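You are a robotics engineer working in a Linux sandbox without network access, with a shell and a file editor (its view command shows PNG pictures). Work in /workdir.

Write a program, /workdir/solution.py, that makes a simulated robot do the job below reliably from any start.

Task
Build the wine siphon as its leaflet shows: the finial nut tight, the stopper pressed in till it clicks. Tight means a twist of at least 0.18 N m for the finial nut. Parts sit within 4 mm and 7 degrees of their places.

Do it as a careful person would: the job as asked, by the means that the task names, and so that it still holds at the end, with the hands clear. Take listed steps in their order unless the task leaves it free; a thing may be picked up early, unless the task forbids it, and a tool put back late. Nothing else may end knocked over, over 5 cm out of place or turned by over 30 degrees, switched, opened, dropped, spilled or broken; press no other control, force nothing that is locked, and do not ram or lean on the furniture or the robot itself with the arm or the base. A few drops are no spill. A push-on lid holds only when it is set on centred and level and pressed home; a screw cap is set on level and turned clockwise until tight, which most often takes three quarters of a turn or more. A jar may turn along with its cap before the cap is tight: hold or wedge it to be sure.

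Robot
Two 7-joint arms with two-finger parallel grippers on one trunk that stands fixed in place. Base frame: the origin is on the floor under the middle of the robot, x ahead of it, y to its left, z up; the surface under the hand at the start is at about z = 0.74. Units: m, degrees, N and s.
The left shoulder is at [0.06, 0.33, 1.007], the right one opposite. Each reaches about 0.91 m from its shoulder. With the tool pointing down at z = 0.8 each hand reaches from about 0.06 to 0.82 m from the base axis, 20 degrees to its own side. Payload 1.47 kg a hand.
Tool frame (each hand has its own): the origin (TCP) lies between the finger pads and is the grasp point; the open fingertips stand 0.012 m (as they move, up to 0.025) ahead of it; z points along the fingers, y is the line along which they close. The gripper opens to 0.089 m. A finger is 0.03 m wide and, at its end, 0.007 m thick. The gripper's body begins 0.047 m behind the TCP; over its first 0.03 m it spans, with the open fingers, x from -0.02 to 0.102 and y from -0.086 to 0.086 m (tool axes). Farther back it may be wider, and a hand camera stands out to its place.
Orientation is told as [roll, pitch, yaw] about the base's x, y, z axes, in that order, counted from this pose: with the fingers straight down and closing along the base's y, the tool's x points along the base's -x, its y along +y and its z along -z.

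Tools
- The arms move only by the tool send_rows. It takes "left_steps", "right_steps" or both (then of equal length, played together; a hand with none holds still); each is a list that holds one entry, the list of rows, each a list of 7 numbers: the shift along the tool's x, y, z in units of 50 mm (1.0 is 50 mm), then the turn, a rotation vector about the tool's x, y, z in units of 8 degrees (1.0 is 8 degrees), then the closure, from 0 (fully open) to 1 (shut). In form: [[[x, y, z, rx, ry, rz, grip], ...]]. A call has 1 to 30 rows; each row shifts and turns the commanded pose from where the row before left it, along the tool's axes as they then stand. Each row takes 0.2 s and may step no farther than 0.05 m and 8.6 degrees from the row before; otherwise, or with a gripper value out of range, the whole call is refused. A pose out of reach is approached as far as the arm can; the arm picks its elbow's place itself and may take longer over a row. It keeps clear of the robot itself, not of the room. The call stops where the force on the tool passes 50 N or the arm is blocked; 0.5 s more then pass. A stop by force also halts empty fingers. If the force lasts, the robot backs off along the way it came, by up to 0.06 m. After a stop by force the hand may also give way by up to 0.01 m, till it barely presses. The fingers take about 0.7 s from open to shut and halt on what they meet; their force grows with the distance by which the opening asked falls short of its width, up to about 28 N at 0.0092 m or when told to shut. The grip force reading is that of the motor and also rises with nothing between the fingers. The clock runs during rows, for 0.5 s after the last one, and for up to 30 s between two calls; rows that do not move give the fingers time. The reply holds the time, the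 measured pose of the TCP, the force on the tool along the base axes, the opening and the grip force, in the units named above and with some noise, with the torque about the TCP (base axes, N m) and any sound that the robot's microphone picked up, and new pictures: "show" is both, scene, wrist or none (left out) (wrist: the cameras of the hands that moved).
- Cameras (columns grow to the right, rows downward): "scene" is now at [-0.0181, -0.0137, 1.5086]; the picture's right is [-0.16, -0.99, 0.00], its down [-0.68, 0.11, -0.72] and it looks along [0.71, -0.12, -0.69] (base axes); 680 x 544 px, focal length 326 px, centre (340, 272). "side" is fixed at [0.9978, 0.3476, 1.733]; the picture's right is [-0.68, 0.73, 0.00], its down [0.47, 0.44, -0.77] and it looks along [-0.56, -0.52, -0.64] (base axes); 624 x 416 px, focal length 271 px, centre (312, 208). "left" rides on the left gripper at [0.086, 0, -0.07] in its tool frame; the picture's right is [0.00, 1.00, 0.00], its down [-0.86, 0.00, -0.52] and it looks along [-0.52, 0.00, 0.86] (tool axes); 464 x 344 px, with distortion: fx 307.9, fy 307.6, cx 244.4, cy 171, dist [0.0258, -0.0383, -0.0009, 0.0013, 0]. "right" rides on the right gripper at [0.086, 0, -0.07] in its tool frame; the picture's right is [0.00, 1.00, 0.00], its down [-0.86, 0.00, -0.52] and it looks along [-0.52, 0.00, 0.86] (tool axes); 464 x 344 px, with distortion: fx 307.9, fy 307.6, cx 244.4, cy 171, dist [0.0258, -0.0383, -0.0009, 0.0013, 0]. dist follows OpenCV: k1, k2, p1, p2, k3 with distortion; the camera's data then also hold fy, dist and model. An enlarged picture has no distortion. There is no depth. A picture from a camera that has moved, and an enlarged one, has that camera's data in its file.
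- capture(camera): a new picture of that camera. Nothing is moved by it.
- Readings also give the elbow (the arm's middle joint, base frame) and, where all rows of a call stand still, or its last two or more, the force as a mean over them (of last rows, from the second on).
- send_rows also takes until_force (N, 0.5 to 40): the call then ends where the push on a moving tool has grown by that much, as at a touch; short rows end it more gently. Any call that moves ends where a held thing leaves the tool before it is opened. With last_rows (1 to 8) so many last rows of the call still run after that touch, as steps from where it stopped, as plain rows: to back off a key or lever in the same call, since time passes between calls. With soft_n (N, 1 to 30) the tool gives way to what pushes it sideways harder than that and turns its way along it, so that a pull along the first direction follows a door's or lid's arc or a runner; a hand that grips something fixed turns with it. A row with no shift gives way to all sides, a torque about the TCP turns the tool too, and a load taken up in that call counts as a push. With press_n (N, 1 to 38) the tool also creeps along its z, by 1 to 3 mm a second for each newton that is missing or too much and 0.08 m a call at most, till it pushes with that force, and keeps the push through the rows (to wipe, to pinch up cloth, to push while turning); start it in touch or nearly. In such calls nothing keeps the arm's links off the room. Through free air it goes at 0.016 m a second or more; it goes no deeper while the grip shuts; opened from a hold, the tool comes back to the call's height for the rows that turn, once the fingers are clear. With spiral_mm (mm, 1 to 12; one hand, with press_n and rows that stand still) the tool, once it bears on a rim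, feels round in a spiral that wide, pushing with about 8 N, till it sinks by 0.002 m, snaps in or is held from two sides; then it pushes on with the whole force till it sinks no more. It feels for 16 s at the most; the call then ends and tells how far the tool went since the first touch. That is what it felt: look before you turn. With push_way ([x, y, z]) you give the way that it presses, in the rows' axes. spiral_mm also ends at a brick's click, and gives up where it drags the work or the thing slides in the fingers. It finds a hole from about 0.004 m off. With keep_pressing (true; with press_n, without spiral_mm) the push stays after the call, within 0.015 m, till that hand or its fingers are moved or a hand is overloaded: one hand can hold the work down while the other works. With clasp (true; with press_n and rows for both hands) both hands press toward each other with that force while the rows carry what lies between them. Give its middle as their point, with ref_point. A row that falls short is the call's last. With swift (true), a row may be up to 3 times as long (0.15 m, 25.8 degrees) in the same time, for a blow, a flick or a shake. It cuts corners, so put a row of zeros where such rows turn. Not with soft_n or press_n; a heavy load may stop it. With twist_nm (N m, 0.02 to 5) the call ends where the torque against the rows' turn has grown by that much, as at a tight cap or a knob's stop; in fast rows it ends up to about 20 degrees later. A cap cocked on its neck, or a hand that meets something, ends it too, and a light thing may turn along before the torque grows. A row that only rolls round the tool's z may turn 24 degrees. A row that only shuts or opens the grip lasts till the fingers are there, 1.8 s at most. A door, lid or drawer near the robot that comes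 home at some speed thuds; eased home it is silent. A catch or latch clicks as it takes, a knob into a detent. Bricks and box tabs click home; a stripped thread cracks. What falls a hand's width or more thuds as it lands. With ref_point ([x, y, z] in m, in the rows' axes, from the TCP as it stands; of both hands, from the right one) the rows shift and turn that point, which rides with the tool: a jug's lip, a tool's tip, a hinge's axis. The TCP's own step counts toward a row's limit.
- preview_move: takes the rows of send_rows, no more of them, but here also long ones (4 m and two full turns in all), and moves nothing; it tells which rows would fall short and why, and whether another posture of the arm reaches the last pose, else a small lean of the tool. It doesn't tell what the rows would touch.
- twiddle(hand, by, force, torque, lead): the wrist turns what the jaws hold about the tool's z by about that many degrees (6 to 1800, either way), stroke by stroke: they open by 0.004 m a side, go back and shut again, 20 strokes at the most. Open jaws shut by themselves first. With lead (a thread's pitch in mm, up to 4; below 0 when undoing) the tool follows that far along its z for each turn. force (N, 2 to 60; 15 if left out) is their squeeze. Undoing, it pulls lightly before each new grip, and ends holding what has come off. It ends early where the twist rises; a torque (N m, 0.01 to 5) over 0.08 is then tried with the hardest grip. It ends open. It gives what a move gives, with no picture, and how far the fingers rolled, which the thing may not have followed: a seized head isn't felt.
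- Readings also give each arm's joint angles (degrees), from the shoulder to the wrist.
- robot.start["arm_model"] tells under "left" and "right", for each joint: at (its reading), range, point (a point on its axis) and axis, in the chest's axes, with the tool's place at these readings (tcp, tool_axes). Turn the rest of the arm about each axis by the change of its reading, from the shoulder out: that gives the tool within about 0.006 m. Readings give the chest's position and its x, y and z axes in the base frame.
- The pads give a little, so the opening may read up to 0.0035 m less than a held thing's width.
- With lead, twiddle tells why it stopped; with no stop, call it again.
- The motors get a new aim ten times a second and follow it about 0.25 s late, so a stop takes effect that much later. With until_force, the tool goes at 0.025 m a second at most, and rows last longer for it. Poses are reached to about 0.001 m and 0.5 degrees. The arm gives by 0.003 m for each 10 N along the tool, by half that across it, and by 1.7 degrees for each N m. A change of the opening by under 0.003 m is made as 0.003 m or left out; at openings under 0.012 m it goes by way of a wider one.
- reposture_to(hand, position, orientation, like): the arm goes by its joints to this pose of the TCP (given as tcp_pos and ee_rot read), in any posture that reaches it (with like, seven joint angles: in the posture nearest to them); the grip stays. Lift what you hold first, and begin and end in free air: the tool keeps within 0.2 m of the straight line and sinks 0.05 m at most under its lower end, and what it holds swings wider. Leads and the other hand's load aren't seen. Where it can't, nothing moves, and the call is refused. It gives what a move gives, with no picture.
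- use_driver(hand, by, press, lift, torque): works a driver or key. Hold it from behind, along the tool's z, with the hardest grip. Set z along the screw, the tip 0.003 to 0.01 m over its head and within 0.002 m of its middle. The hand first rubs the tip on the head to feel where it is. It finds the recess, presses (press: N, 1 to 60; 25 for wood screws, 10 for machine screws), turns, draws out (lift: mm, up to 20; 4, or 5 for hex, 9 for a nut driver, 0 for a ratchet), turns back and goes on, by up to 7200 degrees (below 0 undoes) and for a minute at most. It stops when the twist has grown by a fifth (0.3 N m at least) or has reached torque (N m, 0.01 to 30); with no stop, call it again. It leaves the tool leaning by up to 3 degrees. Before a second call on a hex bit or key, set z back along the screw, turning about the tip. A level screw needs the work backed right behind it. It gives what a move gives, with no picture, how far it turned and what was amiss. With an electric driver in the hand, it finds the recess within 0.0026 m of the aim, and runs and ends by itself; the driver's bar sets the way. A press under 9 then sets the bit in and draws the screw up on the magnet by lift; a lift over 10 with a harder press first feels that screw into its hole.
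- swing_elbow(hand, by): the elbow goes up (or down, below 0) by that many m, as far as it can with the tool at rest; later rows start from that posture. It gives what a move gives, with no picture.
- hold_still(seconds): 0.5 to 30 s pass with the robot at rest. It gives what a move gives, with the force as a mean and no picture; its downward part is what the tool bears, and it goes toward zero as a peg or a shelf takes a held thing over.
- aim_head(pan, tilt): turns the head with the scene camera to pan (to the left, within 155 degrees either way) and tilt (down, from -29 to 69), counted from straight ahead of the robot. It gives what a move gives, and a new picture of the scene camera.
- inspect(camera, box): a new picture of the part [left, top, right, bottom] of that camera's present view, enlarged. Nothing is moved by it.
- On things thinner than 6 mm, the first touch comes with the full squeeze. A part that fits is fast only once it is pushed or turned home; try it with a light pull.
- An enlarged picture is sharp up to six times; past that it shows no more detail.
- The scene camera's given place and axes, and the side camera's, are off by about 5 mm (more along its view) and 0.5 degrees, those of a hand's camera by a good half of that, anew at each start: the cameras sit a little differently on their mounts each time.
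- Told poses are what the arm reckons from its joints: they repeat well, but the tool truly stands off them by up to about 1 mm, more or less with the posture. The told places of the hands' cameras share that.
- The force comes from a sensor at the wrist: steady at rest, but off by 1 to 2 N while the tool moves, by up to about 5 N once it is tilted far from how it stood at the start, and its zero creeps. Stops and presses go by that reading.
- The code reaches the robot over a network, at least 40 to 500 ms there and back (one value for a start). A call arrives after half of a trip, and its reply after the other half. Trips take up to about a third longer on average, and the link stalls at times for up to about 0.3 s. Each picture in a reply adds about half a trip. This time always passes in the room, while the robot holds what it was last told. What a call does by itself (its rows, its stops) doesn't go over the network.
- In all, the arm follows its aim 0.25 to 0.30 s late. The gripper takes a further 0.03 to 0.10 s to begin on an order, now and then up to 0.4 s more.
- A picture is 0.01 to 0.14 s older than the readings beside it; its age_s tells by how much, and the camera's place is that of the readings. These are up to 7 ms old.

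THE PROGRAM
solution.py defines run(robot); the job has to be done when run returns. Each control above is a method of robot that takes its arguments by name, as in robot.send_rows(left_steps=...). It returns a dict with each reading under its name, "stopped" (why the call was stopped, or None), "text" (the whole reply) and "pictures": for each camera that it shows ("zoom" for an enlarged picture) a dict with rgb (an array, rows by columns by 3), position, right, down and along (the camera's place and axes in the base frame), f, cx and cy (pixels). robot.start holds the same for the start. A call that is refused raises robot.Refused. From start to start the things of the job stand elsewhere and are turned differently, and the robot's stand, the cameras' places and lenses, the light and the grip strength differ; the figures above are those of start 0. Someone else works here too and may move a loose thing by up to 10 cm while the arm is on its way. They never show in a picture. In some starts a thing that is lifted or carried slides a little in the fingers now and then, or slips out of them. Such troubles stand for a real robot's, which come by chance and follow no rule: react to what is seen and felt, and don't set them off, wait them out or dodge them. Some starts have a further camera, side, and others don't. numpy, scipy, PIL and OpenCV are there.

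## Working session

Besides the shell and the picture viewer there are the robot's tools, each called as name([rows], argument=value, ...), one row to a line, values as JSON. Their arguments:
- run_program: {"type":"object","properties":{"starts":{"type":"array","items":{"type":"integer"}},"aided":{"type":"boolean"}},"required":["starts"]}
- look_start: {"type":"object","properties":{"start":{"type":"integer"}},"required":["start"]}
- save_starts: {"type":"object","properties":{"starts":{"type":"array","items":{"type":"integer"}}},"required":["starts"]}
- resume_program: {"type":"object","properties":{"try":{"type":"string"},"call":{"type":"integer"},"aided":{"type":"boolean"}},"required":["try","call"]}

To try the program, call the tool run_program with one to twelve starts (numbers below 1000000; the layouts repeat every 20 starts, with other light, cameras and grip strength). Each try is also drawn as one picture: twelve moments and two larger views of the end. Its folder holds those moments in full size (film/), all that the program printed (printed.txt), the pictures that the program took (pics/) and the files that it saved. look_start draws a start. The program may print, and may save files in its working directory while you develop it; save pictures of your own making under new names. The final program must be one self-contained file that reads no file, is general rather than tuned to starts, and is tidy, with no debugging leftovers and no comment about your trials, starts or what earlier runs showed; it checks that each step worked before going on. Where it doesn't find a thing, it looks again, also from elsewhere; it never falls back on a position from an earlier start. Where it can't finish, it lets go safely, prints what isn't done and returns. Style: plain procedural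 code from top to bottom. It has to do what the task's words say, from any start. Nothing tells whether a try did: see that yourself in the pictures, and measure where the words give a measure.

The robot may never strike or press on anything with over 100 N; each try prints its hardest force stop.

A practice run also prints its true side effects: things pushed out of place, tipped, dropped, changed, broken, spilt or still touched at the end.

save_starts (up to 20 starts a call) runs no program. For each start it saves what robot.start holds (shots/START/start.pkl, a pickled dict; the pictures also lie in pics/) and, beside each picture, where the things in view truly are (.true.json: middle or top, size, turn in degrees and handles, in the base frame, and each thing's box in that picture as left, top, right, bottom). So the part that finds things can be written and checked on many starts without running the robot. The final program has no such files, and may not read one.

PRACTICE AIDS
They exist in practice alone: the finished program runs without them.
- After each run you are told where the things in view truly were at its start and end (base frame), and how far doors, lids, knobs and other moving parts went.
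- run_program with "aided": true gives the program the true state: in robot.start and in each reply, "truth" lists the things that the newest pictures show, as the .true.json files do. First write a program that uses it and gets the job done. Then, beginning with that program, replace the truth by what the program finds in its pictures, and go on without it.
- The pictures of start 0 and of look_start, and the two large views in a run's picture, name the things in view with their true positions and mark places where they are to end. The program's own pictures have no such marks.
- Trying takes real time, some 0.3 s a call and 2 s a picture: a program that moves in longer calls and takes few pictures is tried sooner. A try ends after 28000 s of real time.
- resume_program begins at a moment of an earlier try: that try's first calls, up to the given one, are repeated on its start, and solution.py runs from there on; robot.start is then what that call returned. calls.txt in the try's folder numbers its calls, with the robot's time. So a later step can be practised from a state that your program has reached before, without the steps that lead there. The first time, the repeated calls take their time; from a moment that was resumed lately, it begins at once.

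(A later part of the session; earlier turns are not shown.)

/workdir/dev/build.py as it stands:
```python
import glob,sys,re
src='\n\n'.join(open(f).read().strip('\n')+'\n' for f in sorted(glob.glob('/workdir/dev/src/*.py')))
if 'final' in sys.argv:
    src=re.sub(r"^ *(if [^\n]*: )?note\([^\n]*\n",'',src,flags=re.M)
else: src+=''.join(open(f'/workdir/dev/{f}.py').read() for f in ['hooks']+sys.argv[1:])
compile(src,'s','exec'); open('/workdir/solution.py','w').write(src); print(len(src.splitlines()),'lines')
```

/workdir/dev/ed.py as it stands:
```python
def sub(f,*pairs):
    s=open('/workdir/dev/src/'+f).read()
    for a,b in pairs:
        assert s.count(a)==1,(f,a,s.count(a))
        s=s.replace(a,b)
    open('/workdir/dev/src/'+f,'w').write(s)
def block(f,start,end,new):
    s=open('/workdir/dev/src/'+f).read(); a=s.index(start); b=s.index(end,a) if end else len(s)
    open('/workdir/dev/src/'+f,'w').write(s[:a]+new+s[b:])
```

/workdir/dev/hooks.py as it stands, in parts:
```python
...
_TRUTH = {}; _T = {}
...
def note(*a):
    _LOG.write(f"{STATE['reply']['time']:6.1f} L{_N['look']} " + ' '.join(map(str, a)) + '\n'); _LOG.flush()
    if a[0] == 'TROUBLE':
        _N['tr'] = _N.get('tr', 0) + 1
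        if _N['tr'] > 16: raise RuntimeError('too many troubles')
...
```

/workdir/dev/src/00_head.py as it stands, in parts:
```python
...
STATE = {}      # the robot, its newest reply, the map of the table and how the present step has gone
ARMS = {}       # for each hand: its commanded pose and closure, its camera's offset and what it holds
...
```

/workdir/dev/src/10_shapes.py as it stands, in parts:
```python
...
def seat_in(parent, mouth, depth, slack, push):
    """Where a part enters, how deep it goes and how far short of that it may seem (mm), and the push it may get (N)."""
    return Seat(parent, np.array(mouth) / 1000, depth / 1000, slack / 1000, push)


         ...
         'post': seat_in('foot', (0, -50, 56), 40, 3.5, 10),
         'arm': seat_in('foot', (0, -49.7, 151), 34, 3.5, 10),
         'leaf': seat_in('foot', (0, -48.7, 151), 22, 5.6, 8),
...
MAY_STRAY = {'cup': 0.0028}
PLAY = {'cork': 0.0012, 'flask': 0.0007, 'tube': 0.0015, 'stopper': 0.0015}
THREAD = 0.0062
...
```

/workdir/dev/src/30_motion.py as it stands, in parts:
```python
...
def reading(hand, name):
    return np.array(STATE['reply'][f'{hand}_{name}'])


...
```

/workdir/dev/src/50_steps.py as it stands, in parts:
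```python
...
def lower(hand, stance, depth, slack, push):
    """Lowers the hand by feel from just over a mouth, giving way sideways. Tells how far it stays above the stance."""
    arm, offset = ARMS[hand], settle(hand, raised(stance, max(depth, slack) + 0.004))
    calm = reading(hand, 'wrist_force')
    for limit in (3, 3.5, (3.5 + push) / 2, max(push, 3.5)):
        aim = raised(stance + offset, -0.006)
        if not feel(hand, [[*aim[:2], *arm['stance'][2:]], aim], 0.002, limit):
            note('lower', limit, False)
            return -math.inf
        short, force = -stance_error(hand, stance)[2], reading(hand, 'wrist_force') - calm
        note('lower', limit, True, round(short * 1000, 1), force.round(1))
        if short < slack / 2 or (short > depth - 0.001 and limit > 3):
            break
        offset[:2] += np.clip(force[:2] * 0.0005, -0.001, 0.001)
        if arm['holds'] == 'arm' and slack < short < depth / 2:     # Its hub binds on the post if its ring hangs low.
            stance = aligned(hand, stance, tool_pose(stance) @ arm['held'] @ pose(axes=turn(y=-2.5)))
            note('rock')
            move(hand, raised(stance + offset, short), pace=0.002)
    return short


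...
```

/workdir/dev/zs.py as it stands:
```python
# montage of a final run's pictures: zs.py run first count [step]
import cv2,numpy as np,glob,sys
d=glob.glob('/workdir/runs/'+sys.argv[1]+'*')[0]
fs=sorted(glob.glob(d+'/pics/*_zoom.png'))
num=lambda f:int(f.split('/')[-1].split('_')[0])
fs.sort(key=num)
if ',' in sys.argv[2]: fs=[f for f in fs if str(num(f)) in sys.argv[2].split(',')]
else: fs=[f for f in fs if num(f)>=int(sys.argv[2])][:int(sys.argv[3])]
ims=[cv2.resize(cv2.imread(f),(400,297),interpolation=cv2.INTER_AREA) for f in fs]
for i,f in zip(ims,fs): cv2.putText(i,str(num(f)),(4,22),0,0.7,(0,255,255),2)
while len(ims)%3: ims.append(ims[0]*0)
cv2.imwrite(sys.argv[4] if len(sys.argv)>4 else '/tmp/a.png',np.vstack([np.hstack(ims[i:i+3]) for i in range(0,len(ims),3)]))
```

```bash
cd /workdir/dev; cat common.py; echo ----; cat t_cal2.py; echo ----; cat t_axis.py; echo ---; cat t_bias.py | head -30; grep -E "plan " ../runs/030_start320/log.txt | cut -c1-200
```

```text
import glob,pickle,time,sys,os
def source(upto='99'):
    return ''.join(open(f).read() for f in sorted(glob.glob('/workdir/dev/src/*.py')) if os.path.basename(f)[:2]<=upto)
def note(*a): print(*a)
exec(compile(source(),'solution','exec'))
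np.set_printoptions(suppress=True,precision=2,linewidth=200)
def load_view(f):
    p=pickle.load(open(f,'rb')); T=p['tool']
    if isinstance(T,tuple): T=pose(*T)
    return view_of(p,p['hand'],T,p.get('gap',WIDEST))
def fresh():
    for h in SIDE: ARMS[h]=dict(mount=pose())
    PLACES.clear(); RIDERS['foot'].clear(); RIDERS['holder'].clear(); STATE.clear(); STATE['top']=True
def overlay(view,things,creases=True,others=(),scale=1):
    im=cv2.resize(view['rgb'],None,fx=scale,fy=scale,interpolation=cv2.INTER_CUBIC)
    for mesh,where in things:
        px,n,_=expected_edges(view,placed(mesh,where),pose(where[:3,3]),others,creases)
        if len(px)==0: continue
        m,s,_=edge_misses(view,px,n,2)
        for p,mm,ss in zip(px,m,s):
            x,y=np.round((p+0.5)*scale-0.5).astype(int); cv2.circle(im,(int(x),int(y)),1 if scale>1 else 0,(0,255,0) if abs(mm)<1 and ss>3 else (255,0,255),-1)
    return im
def sheet(ims,out,cols=4):
    ims=list(ims); h=max(i.shape[0] for i in ims); w=max(i.shape[1] for i in ims)
    ims=[cv2.copyMakeBorder(i,0,h-i.shape[0],0,w-i.shape[1],cv2.BORDER_CONSTANT) for i in ims]
    while len(ims)%cols: ims.append(ims[0]*0)
    cv2.imwrite(out,np.vstack([np.hstack(ims[i:i+cols]) for i in range(0,len(ims),cols)])[...,::-1])
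NAMES={'copper drip dish':'dish','stoneware tasting cup':'cup','square iron post':'post','ring arm':'arm','iron vine leaf':'leaf','cork ring':'cork','siphon flask':'flask','ice tube':'tube','finial nut':'nut','tube stopper':'stopper','parts holder':'holder','siphon foot':'foot'}
def mid(name,where):
    v=SHAPES[name][1].reshape(-1,3); return carry(where,(v.min(0)+v.max(0))/2)
def load_look(f):
    p=pickle.load(open(f,'rb')); v=p['view']; v['image']=softened(v['rgb']); v['field']=edge_field(v['image'])
    PLACES.clear(); PLACES.update(p['places']); RIDERS.update(p['riders']); return v,p
import json
def load_zoom(f,hand='left',gap=0.06):
    p=json.load(open(f.replace('.png','.json'))); p['rgb']=cv2.imread(f)[...,::-1].copy()
    cam=pose(p['position'],np.column_stack([p['right'],p['down'],p['along']]))
    u,_,vt=np.linalg.svd(cam[:3,:3]); cam[:3,:3]=u@vt; p['right'],p['down'],p['along']=cam[:3,:3].T
    a=math.atan2(0.52,0.86); m=pose([0.086,0,-0.07],np.column_stack([[0,1,0],[-math.cos(a),0,-math.sin(a)],[-math.sin(a),0,math.cos(a)]]))
    return view_of(p,hand,cam@np.linalg.inv(m),gap)
----
exec(open('/workdir/dev/common.py').read())
G=dict(g=44.4,a1=14.9,t1=10.3,c1=1.6,y1=2.3,a2=15.,t2=11.7,c2=1.9,y2=7.,a3=8.,t3=1.5,y3=13.8)
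def fm(q):
    pieces=[]
    for a,t,c,lo,hi,back in((q['a1'],q['t1'],q['c1'],0,q['y1'],-28),(q['a2'],q['t2'],q['c2'],q['y1'],q['y2'],-28),(q['a3'],q['t3'],1,q['y2'],q['y3'],-40)):
        o=np.array([(a,back),(a,t-c),(a-c,t),(c-a,t),(-a,t-c),(-a,back)],float); m=o.mean(0)
        pieces+=[slab(o-m,q['g']+lo,q['g']+hi,m),slab(o-m,-q['g']-hi,-q['g']-lo,m)]
    return placed(joined(*pieces),pose(axes=turn(x=90)))
fresh(); sets=[]
D='/workdir/runs/004_start2/'
def local(f):
    v=load_view(f); return dict(v,camera=np.linalg.inv(v['tool'])@v['camera'],fingers=np.zeros((0,3,3)))
sets=[[local(D+f+'.pkl') for f in fs] for fs in(['holder_0','holder_1','holder_2'],['Lfoot0','Lfoot3','Lfoot5'],['foot0','foot3','foot5','foot8'])]
sets+=[[local(f'{d}/{h}{k}.pkl') for k in range(4)] for d in sorted(glob.glob('/workdir/runs/01[23]_*')) for h in SIDE]
def rep(m): return np.r_[m[:3,3]*1000,Rotation.from_matrix(m[:3,:3]).as_rotvec(degrees=True)]
names=list(G); sig=np.array([0.1,0.7,2,0.5,0.5,0.7,2,0.5,1,2,2,2]); SP=np.array((2,1.5,2.5,0.2,0.2,0.2)); G0=dict(G)
def edge_ids(mesh,eye):
    E=mesh[0]; tw=eye-(E[:,0]+E[:,1])/2; f1,f2=((tw*E[:,k]).sum(1)>0 for k in(2,3)); idx=np.flatnonzero(f1!=f2)
    e=[];t=[]
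    for i in idx:
        n=max(1,int(np.linalg.norm(E[i,1]-E[i,0])/0.0007)); e+=[i]*n; t+=list((np.arange(n)+.5)/n)
    e=np.array(e); t=np.array(t)[:,None]; P=E[e,0]+t*(E[e,1]-E[e,0]); ok=~hidden(P,mesh[1],eye); return e[ok],t[ok]
for it in range(5):
    mesh=fm(G); meshes=[fm({**G,k:G[k]+0.01}) for k in names]; H=np.diag(1/sig**2); b=-np.array([G[k]-G0[k] for k in names])/sig**2; res=[]; ims=[]; med=[]
    for vs in sets:
        found,share=fit(vs,mesh,pose(),SP,frame=vs[0]['camera'],creases=False)
        mount=np.linalg.inv(vs[0]['camera'])@np.linalg.inv(found)@vs[0]['camera']; r=rep(mount); res.append([*r,share])
        A=[];B=[];Y=[];W=[]
        for v in vs:
            v=dict(v,camera=v['camera']@mount); e,t=edge_ids(mesh,v['camera'][:3,3])
            pt=lambda m: m[0][e,0]+t*(m[0][e,1]-m[0][e,0])
            px=project(v,pt(mesh)); d=mesh[0][e,1]-mesh[0][e,0]; n=(project(v,pt(mesh)+1e-3*d)-px)@[[0,1],[-1,0]]; n/=np.linalg.norm(n,axis=1,keepdims=True)
            miss,s=edge_misses(v,px,n,3); w=(s>10)*in_frame(v,px)/(1+(miss/0.7)**2)*0.05
            A.append(np.stack([((project(v,pt(m))-px)*n).sum(1)/0.01 for m in meshes],1))
            B.append(np.stack([((project(dict(v,camera=v['camera']@pose(o[:3]/1000,turn(*o[3:]))),pt(mesh))-px)*n).sum(1)/0.01 for o in np.eye(6)*0.01],1)); Y.append(miss); W.append(w)
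        A,B,Y,W=np.vstack(A),np.vstack(B),np.concatenate(Y),np.concatenate(W); med.append(np.median(abs(Y[W>0])))
        Hb=B.T*W@B+np.diag(1/SP**2); gb=B.T@(W*Y)-r/SP**2; K=A.T*W@B@np.linalg.inv(Hb)
        H+=A.T*W@A-K@(B.T*W@A); b+=A.T@(W*Y)-K@gb
        if len(ims)<8: ims.append(overlay(v,[(mesh,pose())],False,scale=2)[400:])
    for k,d in zip(names,np.linalg.solve(H,b)): G[k]+=d
    res=np.array(res); print({k:round(float(v),2) for k,v in G.items()},np.mean(med).round(2)); print(res[3:].mean(0),res[3:].std(0))
print(res[:3]); print('want left 0.02 0.69 -0.14 | 0.02 0.07 -0.36 ; right -0.31 -0.58 -2.85 | 0.08 0.19 -0.23'); print(res[3:,[0,1,2,6]].T)
sheet(ims,'/tmp/a.png',2)
----
exec(open('/workdir/dev/common.py').read())
for d in sorted(glob.glob('/workdir/runs/02[13]*')):
    row=[]; last=None; t0=None
    fs=sorted(glob.glob(d+'/v*.pkl'))[8:]
    for f,g in zip(fs,fs[1:]):
        p=pickle.load(open(f,'rb')); q=pickle.load(open(g,'rb'))
        if not p['holds'] or 'foot' not in p['truth']: continue
        t=p['truth']['foot']; 
        if t0 is None: t0=t
        ax=np.array(t['centre'][:2])+0.04*np.array([-math.sin(math.radians(facing(p['places']['foot']))),math.cos(math.radians(facing(p['places']['foot'])))])
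        e=(carry(q['places']['foot'],[0,0.04,0])[:2]-ax)*1000
        if np.linalg.norm(p['view']['tool'][:2,3]-ax)>0.13: continue
        row.append(f"{p['holds'][:2]}{e[0]:+.1f},{e[1]:+.1f}")
    print(d[-3:],'moved',((np.array(t['centre'])-t0['centre'])*1000)[:2],t0.get('turn'),t.get('turn'),' '.join(row[-24:]))
---
exec(open('/workdir/dev/common.py').read())
fresh(); rows={}
for f in sorted(glob.glob(f'/workdir/runs/{sys.argv[1]}/v*.pkl'))[:41]:
    v,p=load_look(f)
    for name in ('foot','dish','cork','arm','leaf','cup','flask','post','nut'):
        if name not in PLACES or name not in p['truth']: continue
        w=PLACES[name]; c=mid(name,w)
        if not in_frame(v,project(v,c)) or np.linalg.norm(c-p['truth'][name]['centre'])>0.006 or p['truth'][name]['tilt']>1: continue
        others=[m[1] for m in scenery(name)]
        for _ in range(2): w,s=fit([v],SHAPES[name],w,(4,4,4,0.1,0.1,1),others,pose(c),size=0)
        if s<0.55: continue
        R=v['camera'][:3,:3]; e=R.T@(mid(name,w)-p['truth'][name]['centre'])*1000; q=R.T@(c-v['camera'][:3,3])*1000
        rows.setdefault((p['hand'],name),[]).append([q[2],*(e-q*0)])
for k,r in sorted(rows.items()):
    r=np.array(r); print(k,' '.join(f'{a:.0f}:{d:.1f}' for a,b,c,d in r[np.argsort(r[:,0])]))
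  51.4 L8 plan nut right [   0.5     -0.165    0.77  -269.479  -55.   ] [   0.5     -0.236    0.774 -255.      33.   ] [-5.5  0.  21.2] [0.     0.     0.0197] 0.046
 124.1 L12 plan dish right [  0.489  -0.068   0.767 -30.      0.   ] [  0.624  -0.048   0.783 -30.256   0.   ] [-2.5  0.  17.2] [0.     0.     0.0095] 0.076
 162.5 L17 plan cup right [  0.495   0.073   0.792 -30.      0.   ] [  0.627  -0.049   0.812 -30.056   0.   ] [ 0.   0.  10.1] [0.    0.    0.042] 0.066
 200.2 L22 plan post right [  0.629   0.103   0.848 -95.686 -22.   ] [  0.626  -0.143   0.859 -89.999 -22.   ] [ 0.   0.  11.7] [0.    0.    0.092] 0.034
 258.4 L24 plan post left [  0.631   0.115   0.847  84.117 -33.   ] [  0.626  -0.132   0.858  90.001 -33.   ] [ 0.   0.  11.7] [0.    0.    0.092] 0.034
 315.4 L29 plan arm right [   0.657   -0.279    0.771 -169.13   -22.   ] [   0.628   -0.104    0.888 -269.887  -22.   ] [-8.5  0.  22.9] [0.035 0.    0.007] 0.032
 383.6 L37 plan arm right [   0.679   -0.38     0.771 -174.208  -22.   ] [   0.628   -0.104    0.888 -269.887  -22.   ] [-8.5  0.  22.9] [0.035 0.    0.007] 0.032
 436.3 L42 plan leaf right [  0.48   -0.332   0.77  -72.71    0.   ] [   0.632   -0.138    0.899 -180.049    0.   ] [-4.   0.  21.5] [0.     0.     0.0085] 0.044
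 480.4 L47 plan nut right [  0.495  -0.219   0.771 -45.      0.   ] [  0.63   -0.138   0.919 -45.168   0.   ] [ 0.   0.  11.7] [0.     0.     0.0197] 0.046
 519.4 L52 plan nut right [   0.532   -0.196    0.772 -140.13   -43.   ] [  0.508  -0.298   0.773 -60.    -23.   ] [-2.   0.  20.7] [0.     0.     0.0197] 0.046
 573.7 L56 plan nut right [  0.494  -0.287   0.772 -59.593  33.   ] [  0.515  -0.328   0.77  -60.    -55.   ] [ 2.5  0.  21.2] [0.     0.     0.0197] 0.046
 608.6 L61 plan nut right [   0.522   -0.329    0.773 -251.432   12.   ] [  0.506  -0.323   0.77  -90.    -56.   ] [ 0.   0.  17.7] [0.     0.     0.0197] 0.046
 703.3 L66 plan nut right [   0.531   -0.321    0.773 -194.122   12.   ] [  0.506  -0.331   0.77  -90.    -56.   ] [ 0.   0.  17.7] [0.     0.     0.0197] 0.046
 742.8 L70 plan nut right [  0.506  -0.315   0.771 -45.      0.   ] [  0.63   -0.138   0.919 -45.168   0.   ] [ 0.   0.  11.7] [0.     0.     0.0197] 0.046
 940.9 L75 plan cork right [  0.661  -0.46    0.771 -45.      0.   ] [  0.624  -0.045   0.892 -45.03    0.   ] [-4.   0.  17.4] [0.    0.    0.014] 0.078
 990.1 L80 plan flask left [ 0.645  0.275  0.907 54.307 22.   ] [ 0.619 -0.048  0.99  -0.071 22.   ] [ 0.   0.  18.6] [0.    0.    0.144] 0.052
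1046.5 L85 plan tube left [ 0.636  0.198  0.846 39.209 33.   ] [ 0.62  -0.049  1.014 -0.071 33.   ] [ 9.   0.  22.8] [0.    0.    0.077] 0.048
1096.5 L90 plan stopper left [  0.636   0.156   0.786  69.344 -22.   ] [  0.622  -0.047   1.029 134.929 -22.   ] [-6.5  0.  22.2] [0.    0.    0.018] 0.04
```

```bash
cd /workdir/dev; python3 - <<'E'
s=open('hooks.py').read()
s+='''
_centre, _press, _let_go = centre, press, let_go
def _stack(tag):
    if STATE['robot'].start.get('truth'):
        STATE['robot'].capture(camera=STATE['tried'][0]); ax = np.array(_TRUTH['foot']['centre'][:2]) + [0, 0.04]
        note('    stack', tag, {n: (((np.array(_TRUTH[n]['centre'][:2]) - ax) * 1000).round().astype(int).tolist(), _TRUTH[n]['tilt']) for n in ('cork', 'flask', 'tube', 'stopper') if n in _TRUTH and np.hypot(*(np.array(_TRUTH[n]['centre'][:2]) - ax)) < 0.02}, 'tcp', (reading(STATE['tried'][0], 'tcp_pos') * 1000).round(1))
def centre(hand, name):
    _stack('before centre'); r = _centre(hand, name); _stack('after centre'); return r
def press(hand):
    _stack('before press'); return _press(hand)
def let_go(hand):
    name = ARMS[hand]['holds']; _let_go(hand)
    if name in PLAY: _stack('after let go')
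'''
open('hooks.py','w').write(s)
E
python3 build.py
```

```text
1905 lines
```

run_program(starts=[401,402,405,407,409,410], aided=true)

```text
start 401: the program ran to its end; ended at 853 s after 343 calls; force stops 0; side effects: none; picture: runs/032_start401/film.png
truly, at the start (base frame, m): copper drip dish middle [0.387, 0.002, 0.747], turned 103.0 degrees; stoneware tasting cup middle [0.384, 0.266, 0.764], turned -7.0 degrees; square iron post middle [0.555, 0.157, 0.813], turned -88.0 degrees; ring arm middle [0.578, -0.22, 0.746], turned -100.0 degrees; iron vine leaf middle [0.422, -0.166, 0.746], turned -92.0 degrees; cork ring middle [0.436, -0.497, 0.749], turned 156.0 degrees; siphon flask middle [0.55, 0.332, 0.823], turned 92.0 degrees; ice tube middle [0.552, 0.252, 0.786], turned 92.0 degrees; finial nut middle [0.629, -0.352, 0.753], turned 172.0 degrees; tube stopper middle [0.554, 0.205, 0.757], turned 92.0 degrees; parts holder middle [0.553, 0.249, 0.768], turned -88.0 degrees; siphon foot middle [0.53, 0.01, 0.768], turned -90.0 degrees; tap leaflet middle [0.711, 0.23, 0.873], turned 90.0 degrees; siphon leaflet middle [0.781, -0.24, 0.873], turned -88.0 degrees
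truly, at the end (base frame, m): copper drip dish middle [0.53, 0.05, 0.763], turned 103.0 degrees; stoneware tasting cup middle [0.529, 0.049, 0.784], turned -22.0 degrees; square iron post middle [0.53, -0.039, 0.824], turned -90.0 degrees; ring arm middle [0.53, 0.017, 0.863], turned -90.0 degrees; iron vine leaf middle [0.53, -0.064, 0.876], turned -90.0 degrees; cork ring middle [0.529, 0.05, 0.87], turned 155.0 degrees; siphon flask middle [0.528, 0.05, 0.906], turned 75.0 degrees; ice tube middle [0.528, 0.052, 0.954], turned 75.0 degrees; finial nut middle [0.529, -0.038, 0.899], turned -148.0 degrees; tube stopper middle [0.528, 0.052, 0.998], turned 45.0 degrees; basket pin middle [0.585, -0.52, 0.769], turned 90.0 degrees; parts holder middle [0.553, 0.249, 0.768], turned -88.0 degrees; basket pin middle [0.585, -0.57, 0.769], turned 90.0 degrees; pin block middle [0.585, -0.545, 0.751], turned 90.0 degrees
The siphon is built.

start 402: the program ran to its end; ended at 1015 s after 464 calls; force stops 0; side effects: none; picture: runs/032_start402/film.png
truly, at the start (base frame, m): copper drip dish middle [0.354, 0.126, 0.747], turned 99.0 degrees; stoneware tasting cup middle [0.424, 0.245, 0.764], turned 48.0 degrees; square iron post middle [0.51, 0.128, 0.813], turned -95.0 degrees; ring arm middle [0.403, -0.231, 0.746], turned 96.0 degrees; iron vine leaf middle [0.389, -0.059, 0.746], turned 163.0 degrees; cork ring middle [0.454, -0.498, 0.749], turned 151.0 degrees; siphon flask middle [0.524, 0.303, 0.823], turned 85.0 degrees; ice tube middle [0.517, 0.223, 0.786], turned 85.0 degrees; finial nut middle [0.508, -0.378, 0.753], turned -90.0 degrees; tube stopper middle [0.514, 0.176, 0.757], turned 85.0 degrees; parts holder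 middle [0.517, 0.221, 0.768], turned -95.0 degrees; tap leaflet middle [0.711, 0.13, 0.873], turned 90.0 degrees; siphon foot middle [0.53, -0.09, 0.768], turned -90.0 degrees
truly, at the end (base frame, m): copper drip dish middle [0.531, -0.05, 0.763], turned 99.0 degrees; stoneware tasting cup middle [0.53, -0.051, 0.784], turned 45.0 degrees; square iron post middle [0.53, -0.139, 0.824], turned -90.0 degrees; ring arm middle [0.531, -0.084, 0.863], turned -91.0 degrees; iron vine leaf middle [0.53, -0.164, 0.876], turned -91.0 degrees; cork ring middle [0.53, -0.049, 0.87], turned 151.0 degrees; siphon flask middle [0.53, -0.05, 0.906], turned 31.0 degrees; ice tube middle [0.53, -0.051, 0.954], turned 44.0 degrees; finial nut middle [0.53, -0.138, 0.899], turned 116.0 degrees; tube stopper middle [0.53, -0.05, 0.998], turned 45.0 degrees; parts holder middle [0.517, 0.221, 0.768], turned -95.0 degrees; basket pin middle [0.585, -0.62, 0.769], turned 90.0 degrees; siphon leaflet middle [0.707, -0.348, 0.873], turned -88.0 degrees
The siphon is built.

start 405: the program ran to its end; ended at 759 s after 305 calls; force stops 0; side effects: none; picture: runs/032_start405/film.png
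truly, at the start (base frame, m): copper drip dish middle [0.537, 0.154, 0.747], turned -25.0 degrees; stoneware tasting cup middle [0.534, 0.268, 0.764], turned 179.0 degrees; square iron post middle [0.698, 0.052, 0.813], turned -89.0 degrees; ring arm middle [0.615, -0.289, 0.746], turned -84.0 degrees; iron vine leaf middle [0.571, 0.061, 0.746], turned 166.0 degrees; cork ring middle [0.582, -0.523, 0.749], turned 50.0 degrees; siphon flask middle [0.695, 0.227, 0.823], turned 91.0 degrees; ice tube middle [0.696, 0.147, 0.786], turned 91.0 degrees; finial nut middle [0.548, -0.398, 0.753], turned -71.0 degrees; tube stopper middle [0.697, 0.1, 0.757], turned 91.0 degrees; siphon foot middle [0.68, -0.09, 0.768], turned -90.0 degrees; parts holder middle [0.696, 0.144, 0.768], turned -89.0 degrees; siphon leaflet middle [0.879, -0.321, 0.873], turned -97.0 degrees
truly, at the end (base frame, m): copper drip dish middle [0.681, -0.049, 0.763], turned -41.0 degrees; stoneware tasting cup middle [0.679, -0.05, 0.784], turned 149.0 degrees; square iron post middle [0.68, -0.139, 0.824], turned -90.0 degrees; ring arm middle [0.681, -0.083, 0.863], turned -91.0 degrees; iron vine leaf middle [0.679, -0.164, 0.876], turned -91.0 degrees; cork ring middle [0.681, -0.049, 0.87], turned 5.0 degrees; siphon flask middle [0.682, -0.048, 0.906], turned 46.0 degrees; ice tube middle [0.681, -0.049, 0.954], turned 120.0 degrees; finial nut middle [0.68, -0.138, 0.899], turned -106.0 degrees; tube stopper middle [0.681, -0.048, 0.998], turned 120.0 degrees
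The siphon is built.

start 407: the program ran to its end; ended at 810 s after 335 calls; force stops 0; side effects: none; picture: runs/032_start407/film.png
truly, at the start (base frame, m): copper drip dish middle [0.364, 0.183, 0.747], turned 178.0 degrees; stoneware tasting cup middle [0.372, 0.431, 0.764], turned -46.0 degrees; square iron post middle [0.488, 0.257, 0.813], turned -85.0 degrees; ring arm middle [0.478, -0.161, 0.746], turned -114.0 degrees; iron vine leaf middle [0.369, -0.336, 0.746], turned 34.0 degrees; cork ring middle [0.336, -0.033, 0.749], turned -18.0 degrees; siphon flask middle [0.472, 0.431, 0.823], turned 95.0 degrees; ice tube middle [0.479, 0.351, 0.786], turned 95.0 degrees; finial nut middle [0.369, -0.219, 0.753], turned 63.0 degrees; tube stopper middle [0.483, 0.305, 0.757], turned 95.0 degrees; siphon leaflet middle [0.681, -0.188, 0.873], turned -89.0 degrees; parts holder middle [0.479, 0.349, 0.768], turned -85.0 degrees; siphon foot middle [0.48, 0.06, 0.768], turned -90.0 degrees; tap leaflet middle [0.661, 0.28, 0.873], turned 90.0 degrees; basket pin middle [0.535, -0.47, 0.769], turned 90.0 degrees; pin block middle [0.535, -0.495, 0.751], turned 90.0 degrees
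truly, at the end (base frame, m): copper drip dish middle [0.481, 0.1, 0.763], turned 177.0 degrees; stoneware tasting cup middle [0.481, 0.1, 0.784], turned -122.0 degrees; square iron post middle [0.48, 0.011, 0.824], turned -90.0 degrees; ring arm middle [0.48, 0.067, 0.863], turned -90.0 degrees; iron vine leaf middle [0.48, -0.014, 0.876], turned -90.0 degrees; cork ring middle [0.48, 0.1, 0.87], turned -32.0 degrees; siphon flask middle [0.481, 0.099, 0.906], turned 98.0 degrees; ice tube middle [0.48, 0.1, 0.954], turned 90.0 degrees; finial nut middle [0.48, 0.012, 0.899], turned 105.0 degrees; tube stopper middle [0.481, 0.101, 0.998], turned 60.0 degrees; parts holder middle [0.479, 0.349, 0.768], turned -85.0 degrees; basket pin middle [0.535, -0.47, 0.769], turned 90.0 degrees; basket pin middle [0.535, -0.52, 0.769], turned 90.0 degrees; pin block middle [0.535, -0.495, 0.751], turned 90.0 degrees; spindle wing nut middle [0.535, -0.62, 0.752], turned 90.0 degrees; tap leaflet middle [0.661, 0.28, 0.873], turned 90.0 degrees
The siphon is built.

start 409: the program ran to its end; ended at 945 s after 338 calls; force stops 0; side effects: none; picture: runs/032_start409/film.png
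truly, at the start (base frame, m): copper drip dish middle [0.521, 0.071, 0.747], turned 114.0 degrees; stoneware tasting cup middle [0.495, -0.028, 0.764], turned -160.0 degrees; square iron post middle [0.618, 0.18, 0.813], turned -68.0 degrees; ring arm middle [0.614, -0.317, 0.746], turned -82.0 degrees; iron vine leaf middle [0.493, -0.118, 0.746], turned 39.0 degrees; cork ring middle [0.495, -0.417, 0.749], turned -141.0 degrees; siphon flask middle [0.554, 0.343, 0.823], turned 112.0 degrees; ice tube middle [0.583, 0.268, 0.786], turned 112.0 degrees; finial nut middle [0.635, -0.196, 0.753], turned -15.0 degrees; tube stopper middle [0.601, 0.225, 0.757], turned 112.0 degrees; parts holder middle [0.584, 0.266, 0.768], turned -68.0 degrees; siphon foot middle [0.63, -0.04, 0.768], turned -90.0 degrees
truly, at the end (base frame, m): copper drip dish middle [0.63, 0.0, 0.763], turned 114.0 degrees; stoneware tasting cup middle [0.629, 0.001, 0.784], turned -160.0 degrees; square iron post middle [0.63, -0.089, 0.824], turned -90.0 degrees; ring arm middle [0.631, -0.034, 0.863], turned -91.0 degrees; iron vine leaf middle [0.629, -0.114, 0.876], turned -91.0 degrees; cork ring middle [0.631, 0.0, 0.87], turned -114.0 degrees; siphon flask middle [0.63, 0.0, 0.906], turned 76.0 degrees; ice tube middle [0.63, 0.0, 0.954], turned 60.0 degrees; finial nut middle [0.629, -0.088, 0.899], turned -74.0 degrees; tube stopper middle [0.629, 0.001, 0.998], turned 135.0 degrees; parts holder middle [0.584, 0.266, 0.768], turned -68.0 degrees
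The siphon is built.

start 410: the program ran to its end; ended at 1122 s after 433 calls; force stops 0; side effects: none; picture: runs/032_start410/film.png
truly, at the start (base frame, m): copper drip dish middle [0.366, -0.031, 0.747], turned 85.0 degrees; stoneware tasting cup middle [0.379, 0.297, 0.764], turned 28.0 degrees; square iron post middle [0.464, 0.073, 0.813], turned -96.0 degrees; ring arm middle [0.437, -0.318, 0.746], turned 36.0 degrees; iron vine leaf middle [0.35, -0.158, 0.746], turned -102.0 degrees; cork ring middle [0.434, -0.472, 0.749], turned 77.0 degrees; siphon flask middle [0.483, 0.247, 0.823], turned 84.0 degrees; ice tube middle [0.474, 0.168, 0.786], turned 84.0 degrees; finial nut middle [0.512, -0.47, 0.753], turned -151.0 degrees; tube stopper middle [0.469, 0.121, 0.757], turned 84.0 degrees; siphon leaflet middle [0.679, -0.341, 0.873], turned -89.0 degrees; parts holder middle [0.474, 0.165, 0.768], turned -96.0 degrees; siphon foot middle [0.48, -0.09, 0.768], turned -90.0 degrees; basket pin middle [0.535, -0.62, 0.769], turned 90.0 degrees; tap leaflet middle [0.661, 0.13, 0.873], turned 90.0 degrees; pin block middle [0.535, -0.645, 0.751], turned 90.0 degrees
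truly, at the end (base frame, m): copper drip dish middle [0.479, -0.049, 0.763], turned 93.0 degrees; stoneware tasting cup middle [0.479, -0.051, 0.784], turned 26.0 degrees; square iron post middle [0.48, -0.139, 0.824], turned -90.0 degrees; ring arm middle [0.48, -0.084, 0.863], turned -90.0 degrees; iron vine leaf middle [0.48, -0.164, 0.876], turned -91.0 degrees; cork ring middle [0.48, -0.051, 0.87], turned 121.0 degrees; siphon flask middle [0.481, -0.051, 0.906], turned 75.0 degrees; ice tube middle [0.48, -0.05, 0.954], turned 75.0 degrees; finial nut middle [0.48, -0.138, 0.899], turned -138.0 degrees; tube stopper middle [0.48, -0.05, 0.998], turned 45.0 degrees; basket pin middle [0.535, -0.62, 0.769], turned 90.0 degrees; parts holder middle [0.474, 0.165, 0.768], turned -96.0 degrees; siphon leaflet middle [0.679, -0.341, 0.873], turned -89.0 degrees; basket pin middle [0.535, -0.67, 0.769], turned 90.0 degrees; pin block middle [0.535, -0.645, 0.751], turned 90.0 degrees
The siphon is built.
```

```bash
cd /workdir; grep -E "TROUBLE|STOP|rock|drag" runs/032*/log.txt | grep -v "torque asked" | cut -c6-200; grep -hE "insert arm" -A4 runs/032*/log.txt | grep -E "lower|rock" | cut -c1-100; for s in 401 402 405; do echo $s; grep -E "stack|centre| plan (cork|flask|tube|stopper)|press" runs/032_start$s/log.txt | cut -c8-190; done
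```

```text
032_start401/log.txt:  82.3 L10 TROUBLE nut the nut is not where it should be
032_start402/log.txt: 752.2 L52 TROUBLE cork the cork does not go into its place
032_start407/log.txt: 117.2 L14 TROUBLE dish the dish is not where it should be
032_start407/log.txt: 603.6 L57 STOP send_rows stopped in row 7 (left hand): the held thing left the tool; the commanded pose is now the measured one
032_start407/log.txt: 605.4 L57 TROUBLE flask the left hand was stopped: stopped in row 7 (left hand): the held thing left the tool; the commanded pose is now the measured one
032_start409/log.txt: 609.0 L44 TROUBLE cork the cork is not where it should be
032_start410/log.txt:  86.2 L9 TROUBLE nut the nut is not where it should be
032_start410/log.txt: 223.2 L22 STOP send_rows stopped in row 10 (left hand): the held thing left the tool; the commanded pose is now the measured one
032_start410/log.txt: 225.8 L22 TROUBLE dish the left hand was stopped: stopped in row 10 (left hand): the held thing left the tool; the commanded pose is now the measured one
032_start410/log.txt: 290.8 L29 STOP send_rows stopped in row 5 (left hand): the held thing left the tool; the commanded pose is now the measured one
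032_start410/log.txt: 292.6 L29 TROUBLE dish the left hand was stopped: stopped in row 5 (left hand): the held thing left the tool; the commanded pose is now the measured one
 363.3 L43 lower 3 True 1.7 [ 0.4 -1.2 -0.6]
 275.7 L31 lower 3 True 0.8 [-0.1  0.1  0.6]
 275.8 L31 lower 3 True 1.2 [0. 0. 1.]
 307.0 L39 lower 3 True 0.9 [-0.2  0.3 -0.2]
 340.7 L31 lower 3 True 1.5 [-0.2 -0.4  0. ]
 568.9 L54 lower 3 True 19.6 [ 0.1 -0.7 -0.2]
 572.5 L54 lower 3.5 True 1.0 [ 0.1 -0.9  0.4]
401
L54 plan cork right [  0.434  -0.493   0.771 -75.      0.   ] [  0.529   0.055   0.892 -74.956   0.   ] [-4.   0.  17.4] [0.    0.    0.014] 0.078
L58     stack before centre {'cork': ([0, 1], 1)} tcp [528.5  56.2 892.1]
L58 centre cork [-0.3 -1. ]
L58     stack after centre {'cork': ([0, 0], 1)} tcp [528.3  55.2 892.1]
L58     stack after let go {'cork': ([-1, 0], 1)} tcp [528.   55.3 930.7]
L59 plan flask left [ 0.549  0.331  0.903 46.941  0.   ] [ 0.529  0.051  0.986 29.784  0.   ] [ 0.   0.  13.3] [0.    0.    0.144] 0.052
L63     stack before centre {'cork': ([-1, 0], 0), 'flask': ([-2, -1], 0)} tcp [528.2  49.4 983.4]
L63 centre flask [0.8 1.1]
L63     stack after centre {'cork': ([-1, 1], 1), 'flask': ([-2, 0], 0)} tcp [528.4  49.9 983.6]
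L63     stack after let go {'cork': ([-1, 1], 1), 'flask': ([-2, 1], 1)} tcp [ 528.1   50.  1038.6]
L64 plan tube left [ 0.552  0.251  0.841 46.6    0.   ] [ 0.528  0.051  1.01  30.358  0.   ] [ 0.   0.  19.5] [0.    0.    0.077] 0.048
L68     stack before centre {'cork': ([-1, 1], 1), 'flask': ([-2, 1], 1), 'tube': ([-2, 1], 0)} tcp [ 527.9   50.5 1008.4]
L68 centre tube [ 1.5 -0. ]
L68     stack after centre {'cork': ([-1, 1], 1), 'flask': ([-2, 1], 1), 'tube': ([0, 1], 0)} tcp [ 529.2   50.8 1008.6]
L68     stack after let go {'cork': ([-1, 1], 1), 'flask': ([-2, 1], 1), 'tube': ([-1, 0], 1)} tcp [ 529.2   50.5 1050.2]
L69 plan stopper left [  0.553   0.205   0.785 106.788 -11.   ] [  0.529   0.052   1.027  60.36  -11.   ] [-3.5  0.  21.2] [0.    0.    0.018] 0.04
L73     stack before press {'cork': ([-1, 1], 1), 'flask': ([-2, 1], 1), 'tube': ([0, 0], 1), 'stopper': ([0, 1], 1)} tcp [ 529.7   51.7 1024.5]
L73 press [-0.4  2.8 18.9] [-0.3 -0.4  2.  -0.2 -0.1] True
L73     stack before centre {'cork': ([-1, 1], 1), 'flask': ([-2, 0], 1), 'tube': ([-2, 2], 1), 'stopper': ([-2, 3], 1)} tcp [ 528.6   54.1 1023.2]
L73 centre stopper [ 1.1 -2.7]
L73     stack after centre {'cork': ([-1, 0], 1), 'flask': ([-2, 0], 1), 'tube': ([-2, 1], 1), 'stopper': ([-2, 2], 1)} tcp [ 529.    53.1 1023.5]
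L73     stack after let go {'cork': ([-1, 0], 1), 'flask': ([-2, 0], 1), 'tube': ([-2, 2], 1), 'stopper': ([-2, 2], 1)} tcp [ 529.    52.5 1069.5]
402
L42 plan cork right [  0.454  -0.494   0.771 -75.      0.   ] [  0.527  -0.048   0.892 -30.      0.   ] [-4.   0.  17.4] [0.    0.    0.014] 0.078
L52     stack after let go {} tcp [ 451.9 -494.4  809.9]
L52 plan cork right [   0.456   -0.495    0.771 -120.       0.   ] [   0.533   -0.046    0.892 -119.859    0.   ] [-4.   0.  17.4] [0.    0.    0.014] 0.078
L56     stack before centre {'cork': ([2, 2], 1)} tcp [534.2 -44.8 891. ]
L56 centre cork [-1.5 -2. ]
L56     stack after centre {'cork': ([1, 2], 1)} tcp [533.4 -45.2 891.3]
L56     stack after let go {'cork': ([1, 1], 1)} tcp [533.  -45.5 931.4]
L57 plan flask left [ 0.523  0.299  0.905 55.25  11.   ] [ 0.529 -0.048  0.989  0.103 11.   ] [ 0.   0.  16.1] [0.    0.    0.144] 0.052
L61     stack before centre {'cork': ([1, 1], 1), 'flask': ([0, 2], 0)} tcp [527.2 -47.8 985.8]
L61 centre flask [ 0.3 -2.7]
L61     stack after centre {'cork': ([0, 2], 1), 'flask': ([0, 1], 0)} tcp [527.5 -48.9 986.6]
L61     stack after let go {'cork': ([0, 2], 1), 'flask': ([0, 1], 1)} tcp [ 527.1  -48.8 1040.7]
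L62 plan tube left [ 0.518  0.224  0.844 40.314 11.   ] [ 0.531 -0.048  1.012 -0.028 11.   ] [ 5.   0.  21.5] [0.    0.    0.077] 0.048
L66     stack before centre {'cork': ([0, 2], 1), 'flask': ([0, 1], 1), 'tube': ([-1, 2], 0)} tcp [ 529.1  -47.9 1012.7]
L66 centre tube [ 1.5 -2.8]
L66     stack after centre {'cork': ([-1, 2], 1), 'flask': ([-1, 1], 1), 'tube': ([-1, 0], 1)} tcp [ 529.6  -49.2 1013.8]
L66     stack after let go {'cork': ([-1, 2], 1), 'flask': ([-1, 1], 1), 'tube': ([0, 1], 1)} tcp [ 529.8  -49.2 1053.5]
L67 plan stopper left [ 0.514  0.176  0.782 70.213  0.   ] [ 0.529 -0.049  1.025 29.596  0.   ] [ 0.   0.  19.2] [0.    0.    0.018] 0.04
L71     stack before press {'cork': ([0, 2], 1), 'flask': ([-1, 1], 1), 'tube': ([0, 0], 1), 'stopper': ([0, 1], 0)} tcp [ 529.1  -49.8 1023.2]
L71 press [ 0.2  2.1 19.5] [-0.1 -0.2  2.2 -0.1 -0.6] True
L71     stack before centre {'cork': ([0, 1], 1), 'flask': ([0, 0], 1), 'tube': ([0, 0], 0), 'stopper': ([0, 0], 1)} tcp [ 529.3  -50.6 1022.2]
L71 centre stopper [0.5 0. ]
L71     stack after centre {'cork': ([0, 1], 1), 'flask': ([0, 0], 1), 'tube': ([0, 0], 0), 'stopper': ([0, 0], 1)} tcp [ 529.3  -50.6 1022.2]
L71     stack after let go {'cork': ([0, 1], 1), 'flask': ([0, 0], 1), 'tube': ([0, -1], 1), 'stopper': ([0, 0], 1)} tcp [ 529.4  -50.2 1067. ]
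405
L42 plan cork right [  0.582  -0.517   0.774 -90.    -11.   ] [   0.683   -0.045    0.895 -134.942  -11.   ] [-8.   0.  18.9] [0.    0.    0.014] 0.078
L46     stack before centre {'cork': ([1, 2], 0)} tcp [684.1 -44.3 893.4]
L46 centre cork [-1.1 -1. ]
L46     stack after centre {'cork': ([1, 1], 0)} tcp [683.8 -45.  893.5]
L46     stack after let go {'cork': ([1, 1], 1)} tcp [683.7 -45.5 932.6]
L47 plan flask left [ 0.688  0.22   0.907 45.937 33.   ] [ 0.672 -0.048  0.991  0.008 33.   ] [ 1.5  0.  20.1] [0.    0.    0.144] 0.052
L51     stack before centre {'cork': ([1, 2], 1), 'flask': ([2, 2], 1)} tcp [671.8 -48.8 989.4]
L51 centre flask [-0.9 -0.6]
L51     stack after centre {'cork': ([1, 2], 1), 'flask': ([1, 2], 1)} tcp [671.4 -48.7 989.5]
L51     stack after let go {'cork': ([1, 2], 1), 'flask': ([1, 3], 1)} tcp [ 670.7  -48.7 1042.5]
L52 plan tube left [  0.695   0.152   0.846 105.796 -33.   ] [  0.677  -0.043   1.014 135.008 -33.   ] [-9.   0.  22.8] [0.    0.    0.077] 0.048
L56     stack before centre {'cork': ([1, 2], 1), 'flask': ([1, 3], 1), 'tube': ([3, 3], 1)} tcp [ 678.9  -42.6 1012.8]
L56 centre tube [-3.1 -1.9]
L56     stack after centre {'cork': ([1, 2], 1), 'flask': ([1, 3], 1), 'tube': ([1, 2], 1)} tcp [ 677.3  -43.6 1012.6]
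L56     stack after let go {'cork': ([1, 2], 1), 'flask': ([1, 3], 1), 'tube': ([1, 2], 1)} tcp [ 678.1  -43.9 1053.9]
L57 plan stopper left [  0.695   0.106   0.786 105.951 -33.   ] [  0.678  -0.044   1.029 134.605 -33.   ] [-8.   0.  22.8] [0.    0.    0.018] 0.04
L61     stack before press {'cork': ([1, 2], 1), 'flask': ([2, 3], 1), 'tube': ([2, 2], 1), 'stopper': ([2, 3], 1)} tcp [ 677.2  -42.8 1027. ]
L61 press [-0.1  1.6 19.7] [-0.4  0.1  2.2 -0.2  1.7] True
L61     stack before centre {'cork': ([2, 2], 1), 'flask': ([2, 2], 1), 'tube': ([3, 1], 1), 'stopper': ([3, 2], 1)} tcp [ 678.2  -43.3 1025.6]
L61 centre stopper [-3.  -0.8]
L61     stack after centre {'cork': ([1, 1], 1), 'flask': ([2, 2], 1), 'tube': ([1, 1], 1), 'stopper': ([1, 1], 1)} tcp [ 676.5  -43.6 1025.7]
L61     stack after let go {'cork': ([1, 1], 1), 'flask': ([2, 2], 1), 'tube': ([1, 1], 1), 'stopper': ([1, 2], 1)} tcp [ 676.4  -43.6 1069.6]
```

```bash
cd /workdir; awk '/plan cork/{f=1} f' runs/032_start402/log.txt | grep -v "true err foot" | sed -n 1,75p | cut -c1-170
```

```text
 529.7 L42 plan cork right [  0.454  -0.494   0.771 -75.      0.   ] [  0.527  -0.048   0.892 -30.      0.   ] [-4.   0.  17.4] [0.    0.    0.014] 0.078
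 535.1 L43 refit cork 0.87 [-1.  -0.2  0. ] [0. 0. 0.]
 535.1 L43       true err cork [ 0.2 -0.4  0. ] tilt 0.0 0
 537.4 L44 refit cork 0.92 [-0.2  0.6  0. ] [0. 0. 0.]
 537.4 L44       true err cork [-0.   0.2  0. ] tilt 0.0 0
 537.4 L44 refit cork 0.86 [-0.2  0.3  0. ] [0. 0. 0.]
 537.4 L44       true err cork [ 0.1 -0.1  0. ] tilt 0.0 0
 545.1 L44 gripped cork 0.0581 [-1.2 -0.4  1.7 -0.2  0.3] [ -11.   14.  -11.  138.    6.   29. -132.] [ 0.18 -0.36  1.28]
 553.8 L45 refit cork 0.19 [ 0.1 -0.3  0.2] [-0.3 -0.6 -0. ]
 553.8 L45       true err cork [ 0.9 -0.1 -7.1] tilt 0.6 0
 553.8 L45 refit cork 0.83 [ 0.1 -0.1  6.5] [-0.3 -0.6  0. ]
 553.8 L45       true err cork [ 0.9  0.1 -0.8] tilt 0.6 0
 553.8 L45 SLID cork
 553.8 L45 refit foot 0.7 [-0.3  0.2  0. ] [0.  0.  0.3]
 553.8 L45 refit arm 0.81 [-0.9 -0.1  0. ] [-0.1  0.   0.6]
 553.8 L45       true err arm [ 1.   0.3 -0.9] tilt 0.1 0
 556.5 L46 refit cork 0.78 [0.1 0.1 0.1] [-0.1 -0.1  0. ]
 556.5 L46       true err cork [ 0.5 -0.4 -1.1] tilt 0.2 0
 556.5 L46 refit foot 0.73 [0.1 0.2 0. ] [ 0.   0.  -0.1]
 556.5 L46 refit foot 0.73 [0.1 0.2 0. ] [ 0.   0.  -0.1]
 556.5 L46 refit arm 0.81 [-0.1 -0.1  0. ] [-0.1 -0.   0. ]
 556.5 L46       true err arm [ 1.   0.4 -0.9] tilt 0.2 0
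 556.5 L46 insert cork
 562.5 L46 lower 3 True 6.1 [0.  0.  0.2]
 564.0 L46 lower 3.5 True 6.2 [-0.1 -0.5  0.6]
 565.5 L46 lower 3.25 True 6.2 [-0.3 -0.2  0.7]
 567.0 L46 lower 3.5 True 6.0 [-0.1 -0.1  0.8]
 573.0 L47 refit cork 0.82 [0.2 0.3 0. ] [-0.  -0.1  0. ]
 573.0 L47       true err cork [ 1.1 -0.2 -0.4] tilt 0.2 0
 573.0 L47 refit foot 0.68 [0.3 0.3 0. ] [ 0.   0.  -0.2]
 573.0 L47 refit arm 0.78 [ 1.2  0.8 -0. ] [-0.  -0.  -0.8]
 573.0 L47       true err arm [0.1 0.5 0.2] tilt 0.3 1
 575.6 L48 refit cork 0.81 [ 0.   0.2 -0.1] [ 0.  -0.1  0. ]
 575.6 L48       true err cork [ 0.4 -0.6 -1.2] tilt 0.2 0
 575.6 L48 refit foot 0.76 [-0.2  0.   0. ] [ 0.  0. -0.]
 575.6 L48 refit foot 0.75 [-0.1 -0.   0. ] [ 0.  0. -0.]
 575.6 L48 refit arm 0.73 [-0.1  0.1  0. ] [-0.3  0.  -0.3]
 575.6 L48       true err arm [-0.3  0.5  0.3] tilt 0.5 1
 575.6 L48 insert cork
 585.0 L48 lower 3 True 6.1 [ 0.4 -0.1  0.6]
 586.5 L48 lower 3.5 True 6.1 [ 0.3 -0.2  0.6]
 587.9 L48 lower 3.25 True 6.1 [ 0.2 -0.3  0.4]
 589.4 L48 lower 3.5 True 6.1 [-0.2 -0.5  0.5]
 595.4 L49 refit cork 0.83 [ 0.2 -0.1  0.2] [-0.  -0.1  0. ]
 595.4 L49       true err cork [ 0.2 -0.7 -0.5] tilt 0.2 0
 595.4 L49 refit foot 0.7 [ 0.4 -0.2  0. ] [0.  0.  0.1]
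 595.4 L49 refit arm 0.78 [ 0.8 -0.1  0. ] [-0.1  0.  -0.2]
 595.4 L49       true err arm [0.8 0.2 0.4] tilt 0.7 1
 598.1 L50 refit cork 0.82 [ 0.  -0.1  0. ] [-0.  -0.1  0. ]
 598.1 L50       true err cork [ 0.4  0.1 -0.5] tilt 0.2 0
 598.1 L50 refit foot 0.74 [-0.4  0.   0. ] [0.  0.  0.1]
 598.1 L50 refit foot 0.72 [-0.3  0.   0. ] [0. 0. 0.]
 598.1 L50 refit arm 0.73 [-0.1  0.1  0. ] [-0.2  0.2 -0.1]
 598.1 L50       true err arm [0.3 0.3 0.5] tilt 0.9 1
 598.1 L50 insert cork
 606.0 L50 lower 3 True 6.3 [-0.2 -0.2  0.6]
 607.5 L50 lower 3.5 True 6.3 [-0.3 -0.2  0.8]
 609.0 L50 lower 3.25 True 6.2 [-0.1 -0.3  0.7]
 610.5 L50 lower 3.5 True 6.2 [ 0.  -0.1  0.6]
 612.3 L50 insert cork
 617.6 L50 lower 3 True 6.3 [-0.3  0.   0.8]
 619.1 L50 lower 3.5 True 6.3 [ 0.1 -0.5  0.8]
 620.6 L50 lower 3.25 True 6.2 [ 0.  -0.5  0.7]
 622.0 L50 lower 3.5 True 6.4 [-0.1  0.   0.8]
 623.8 L50 insert cork
 629.2 L50 lower 3 True 6.3 [ 0.1 -0.2  0.8]
 630.6 L50 lower 3.5 True 6.3 [ 0.1 -0.2  0.7]
 632.0 L50 lower 3.25 True 6.2 [ 0.2 -0.3  0.7]
 633.6 L50 lower 3.5 True 6.3 [ 0.  -0.2  0.8]
 635.4 L50 insert cork
 640.6 L50 lower 3 True 6.3 [0.  0.2 0.6]
 642.0 L50 lower 3.5 True 6.3 [-0.1  0.1  0.8]
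 643.4 L50 lower 3.25 True 6.3 [0.  0.  0.8]
 644.8 L50 lower 3.5 True 6.3 [ 0.1 -0.2  0.9]
 646.6 L50 insert cork
```

```bash
cd /workdir/dev; ls ../runs/031_start410/pics | head -60 | tr '\n' ' '; python3 - <<'E'
from ed import *
sub('10_shapes.py',("PLAY = {'cork': 0.0012, 'flask': 0.0007, 'tube': 0.0015, 'stopper': 0.0015}","PLAY = {'cork': 0.0012, 'flask': 0.0015, 'tube': 0.0035, 'stopper': 0.0035}"),
 ("seat_in('foot', (0, -49.7, 151), 34, 3.5, 10)","seat_in('foot', (0, -49.7, 151), 34, 5, 10)"))
sub('50_steps.py',("""    calm = reading(hand, 'wrist_force')
    for limit in (3, 3.5, (3.5 + push) / 2, max(push, 3.5)):
        aim""","""    calm, short = reading(hand, 'wrist_force'), -math.inf
    for limit in (3, 3.5, (3.5 + push) / 2, max(push, 3.5)):
        aim"""),
("""            note('lower', limit, False)
            return -math.inf
""","""            note('lower', limit, False)
            break
"""))
E
python3 zs.py 031_start410 17 15
```

```text
000_left.json 000_left.png 000_right.json 000_right.png 000_scene.json 000_scene.png 000_side.json 000_side.png 007_zoom.json 007_zoom.png 009_zoom.json 009_zoom.png 013_zoom.json 013_zoom.png 016_zoom.json 016_zoom.png 020_zoom.json 020_zoom.png 022_zoom.json 022_zoom.png 026_zoom.json 026_zoom.png 029_zoom.json 029_zoom.png 035_zoom.json 035_zoom.png 042_zoom.json 042_zoom.png 044_zoom.json 044_zoom.png 047_zoom.json 047_zoom.png 051_zoom.json 051_zoom.png 053_zoom.json 053_zoom.png 062_zoom.json 062_zoom.png 071_zoom.json 071_zoom.png 076_zoom.json 076_zoom.png 078_zoom.json 078_zoom.png 085_zoom.json 085_zoom.png 096_zoom.json 096_zoom.png 101_zoom.json 101_zoom.png 103_zoom.json 103_zoom.png 110_zoom.json 110_zoom.png 112_zoom.json 112_zoom.png 121_zoom.json 121_zoom.png 125_zoom.json 125_zoom.png 
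```

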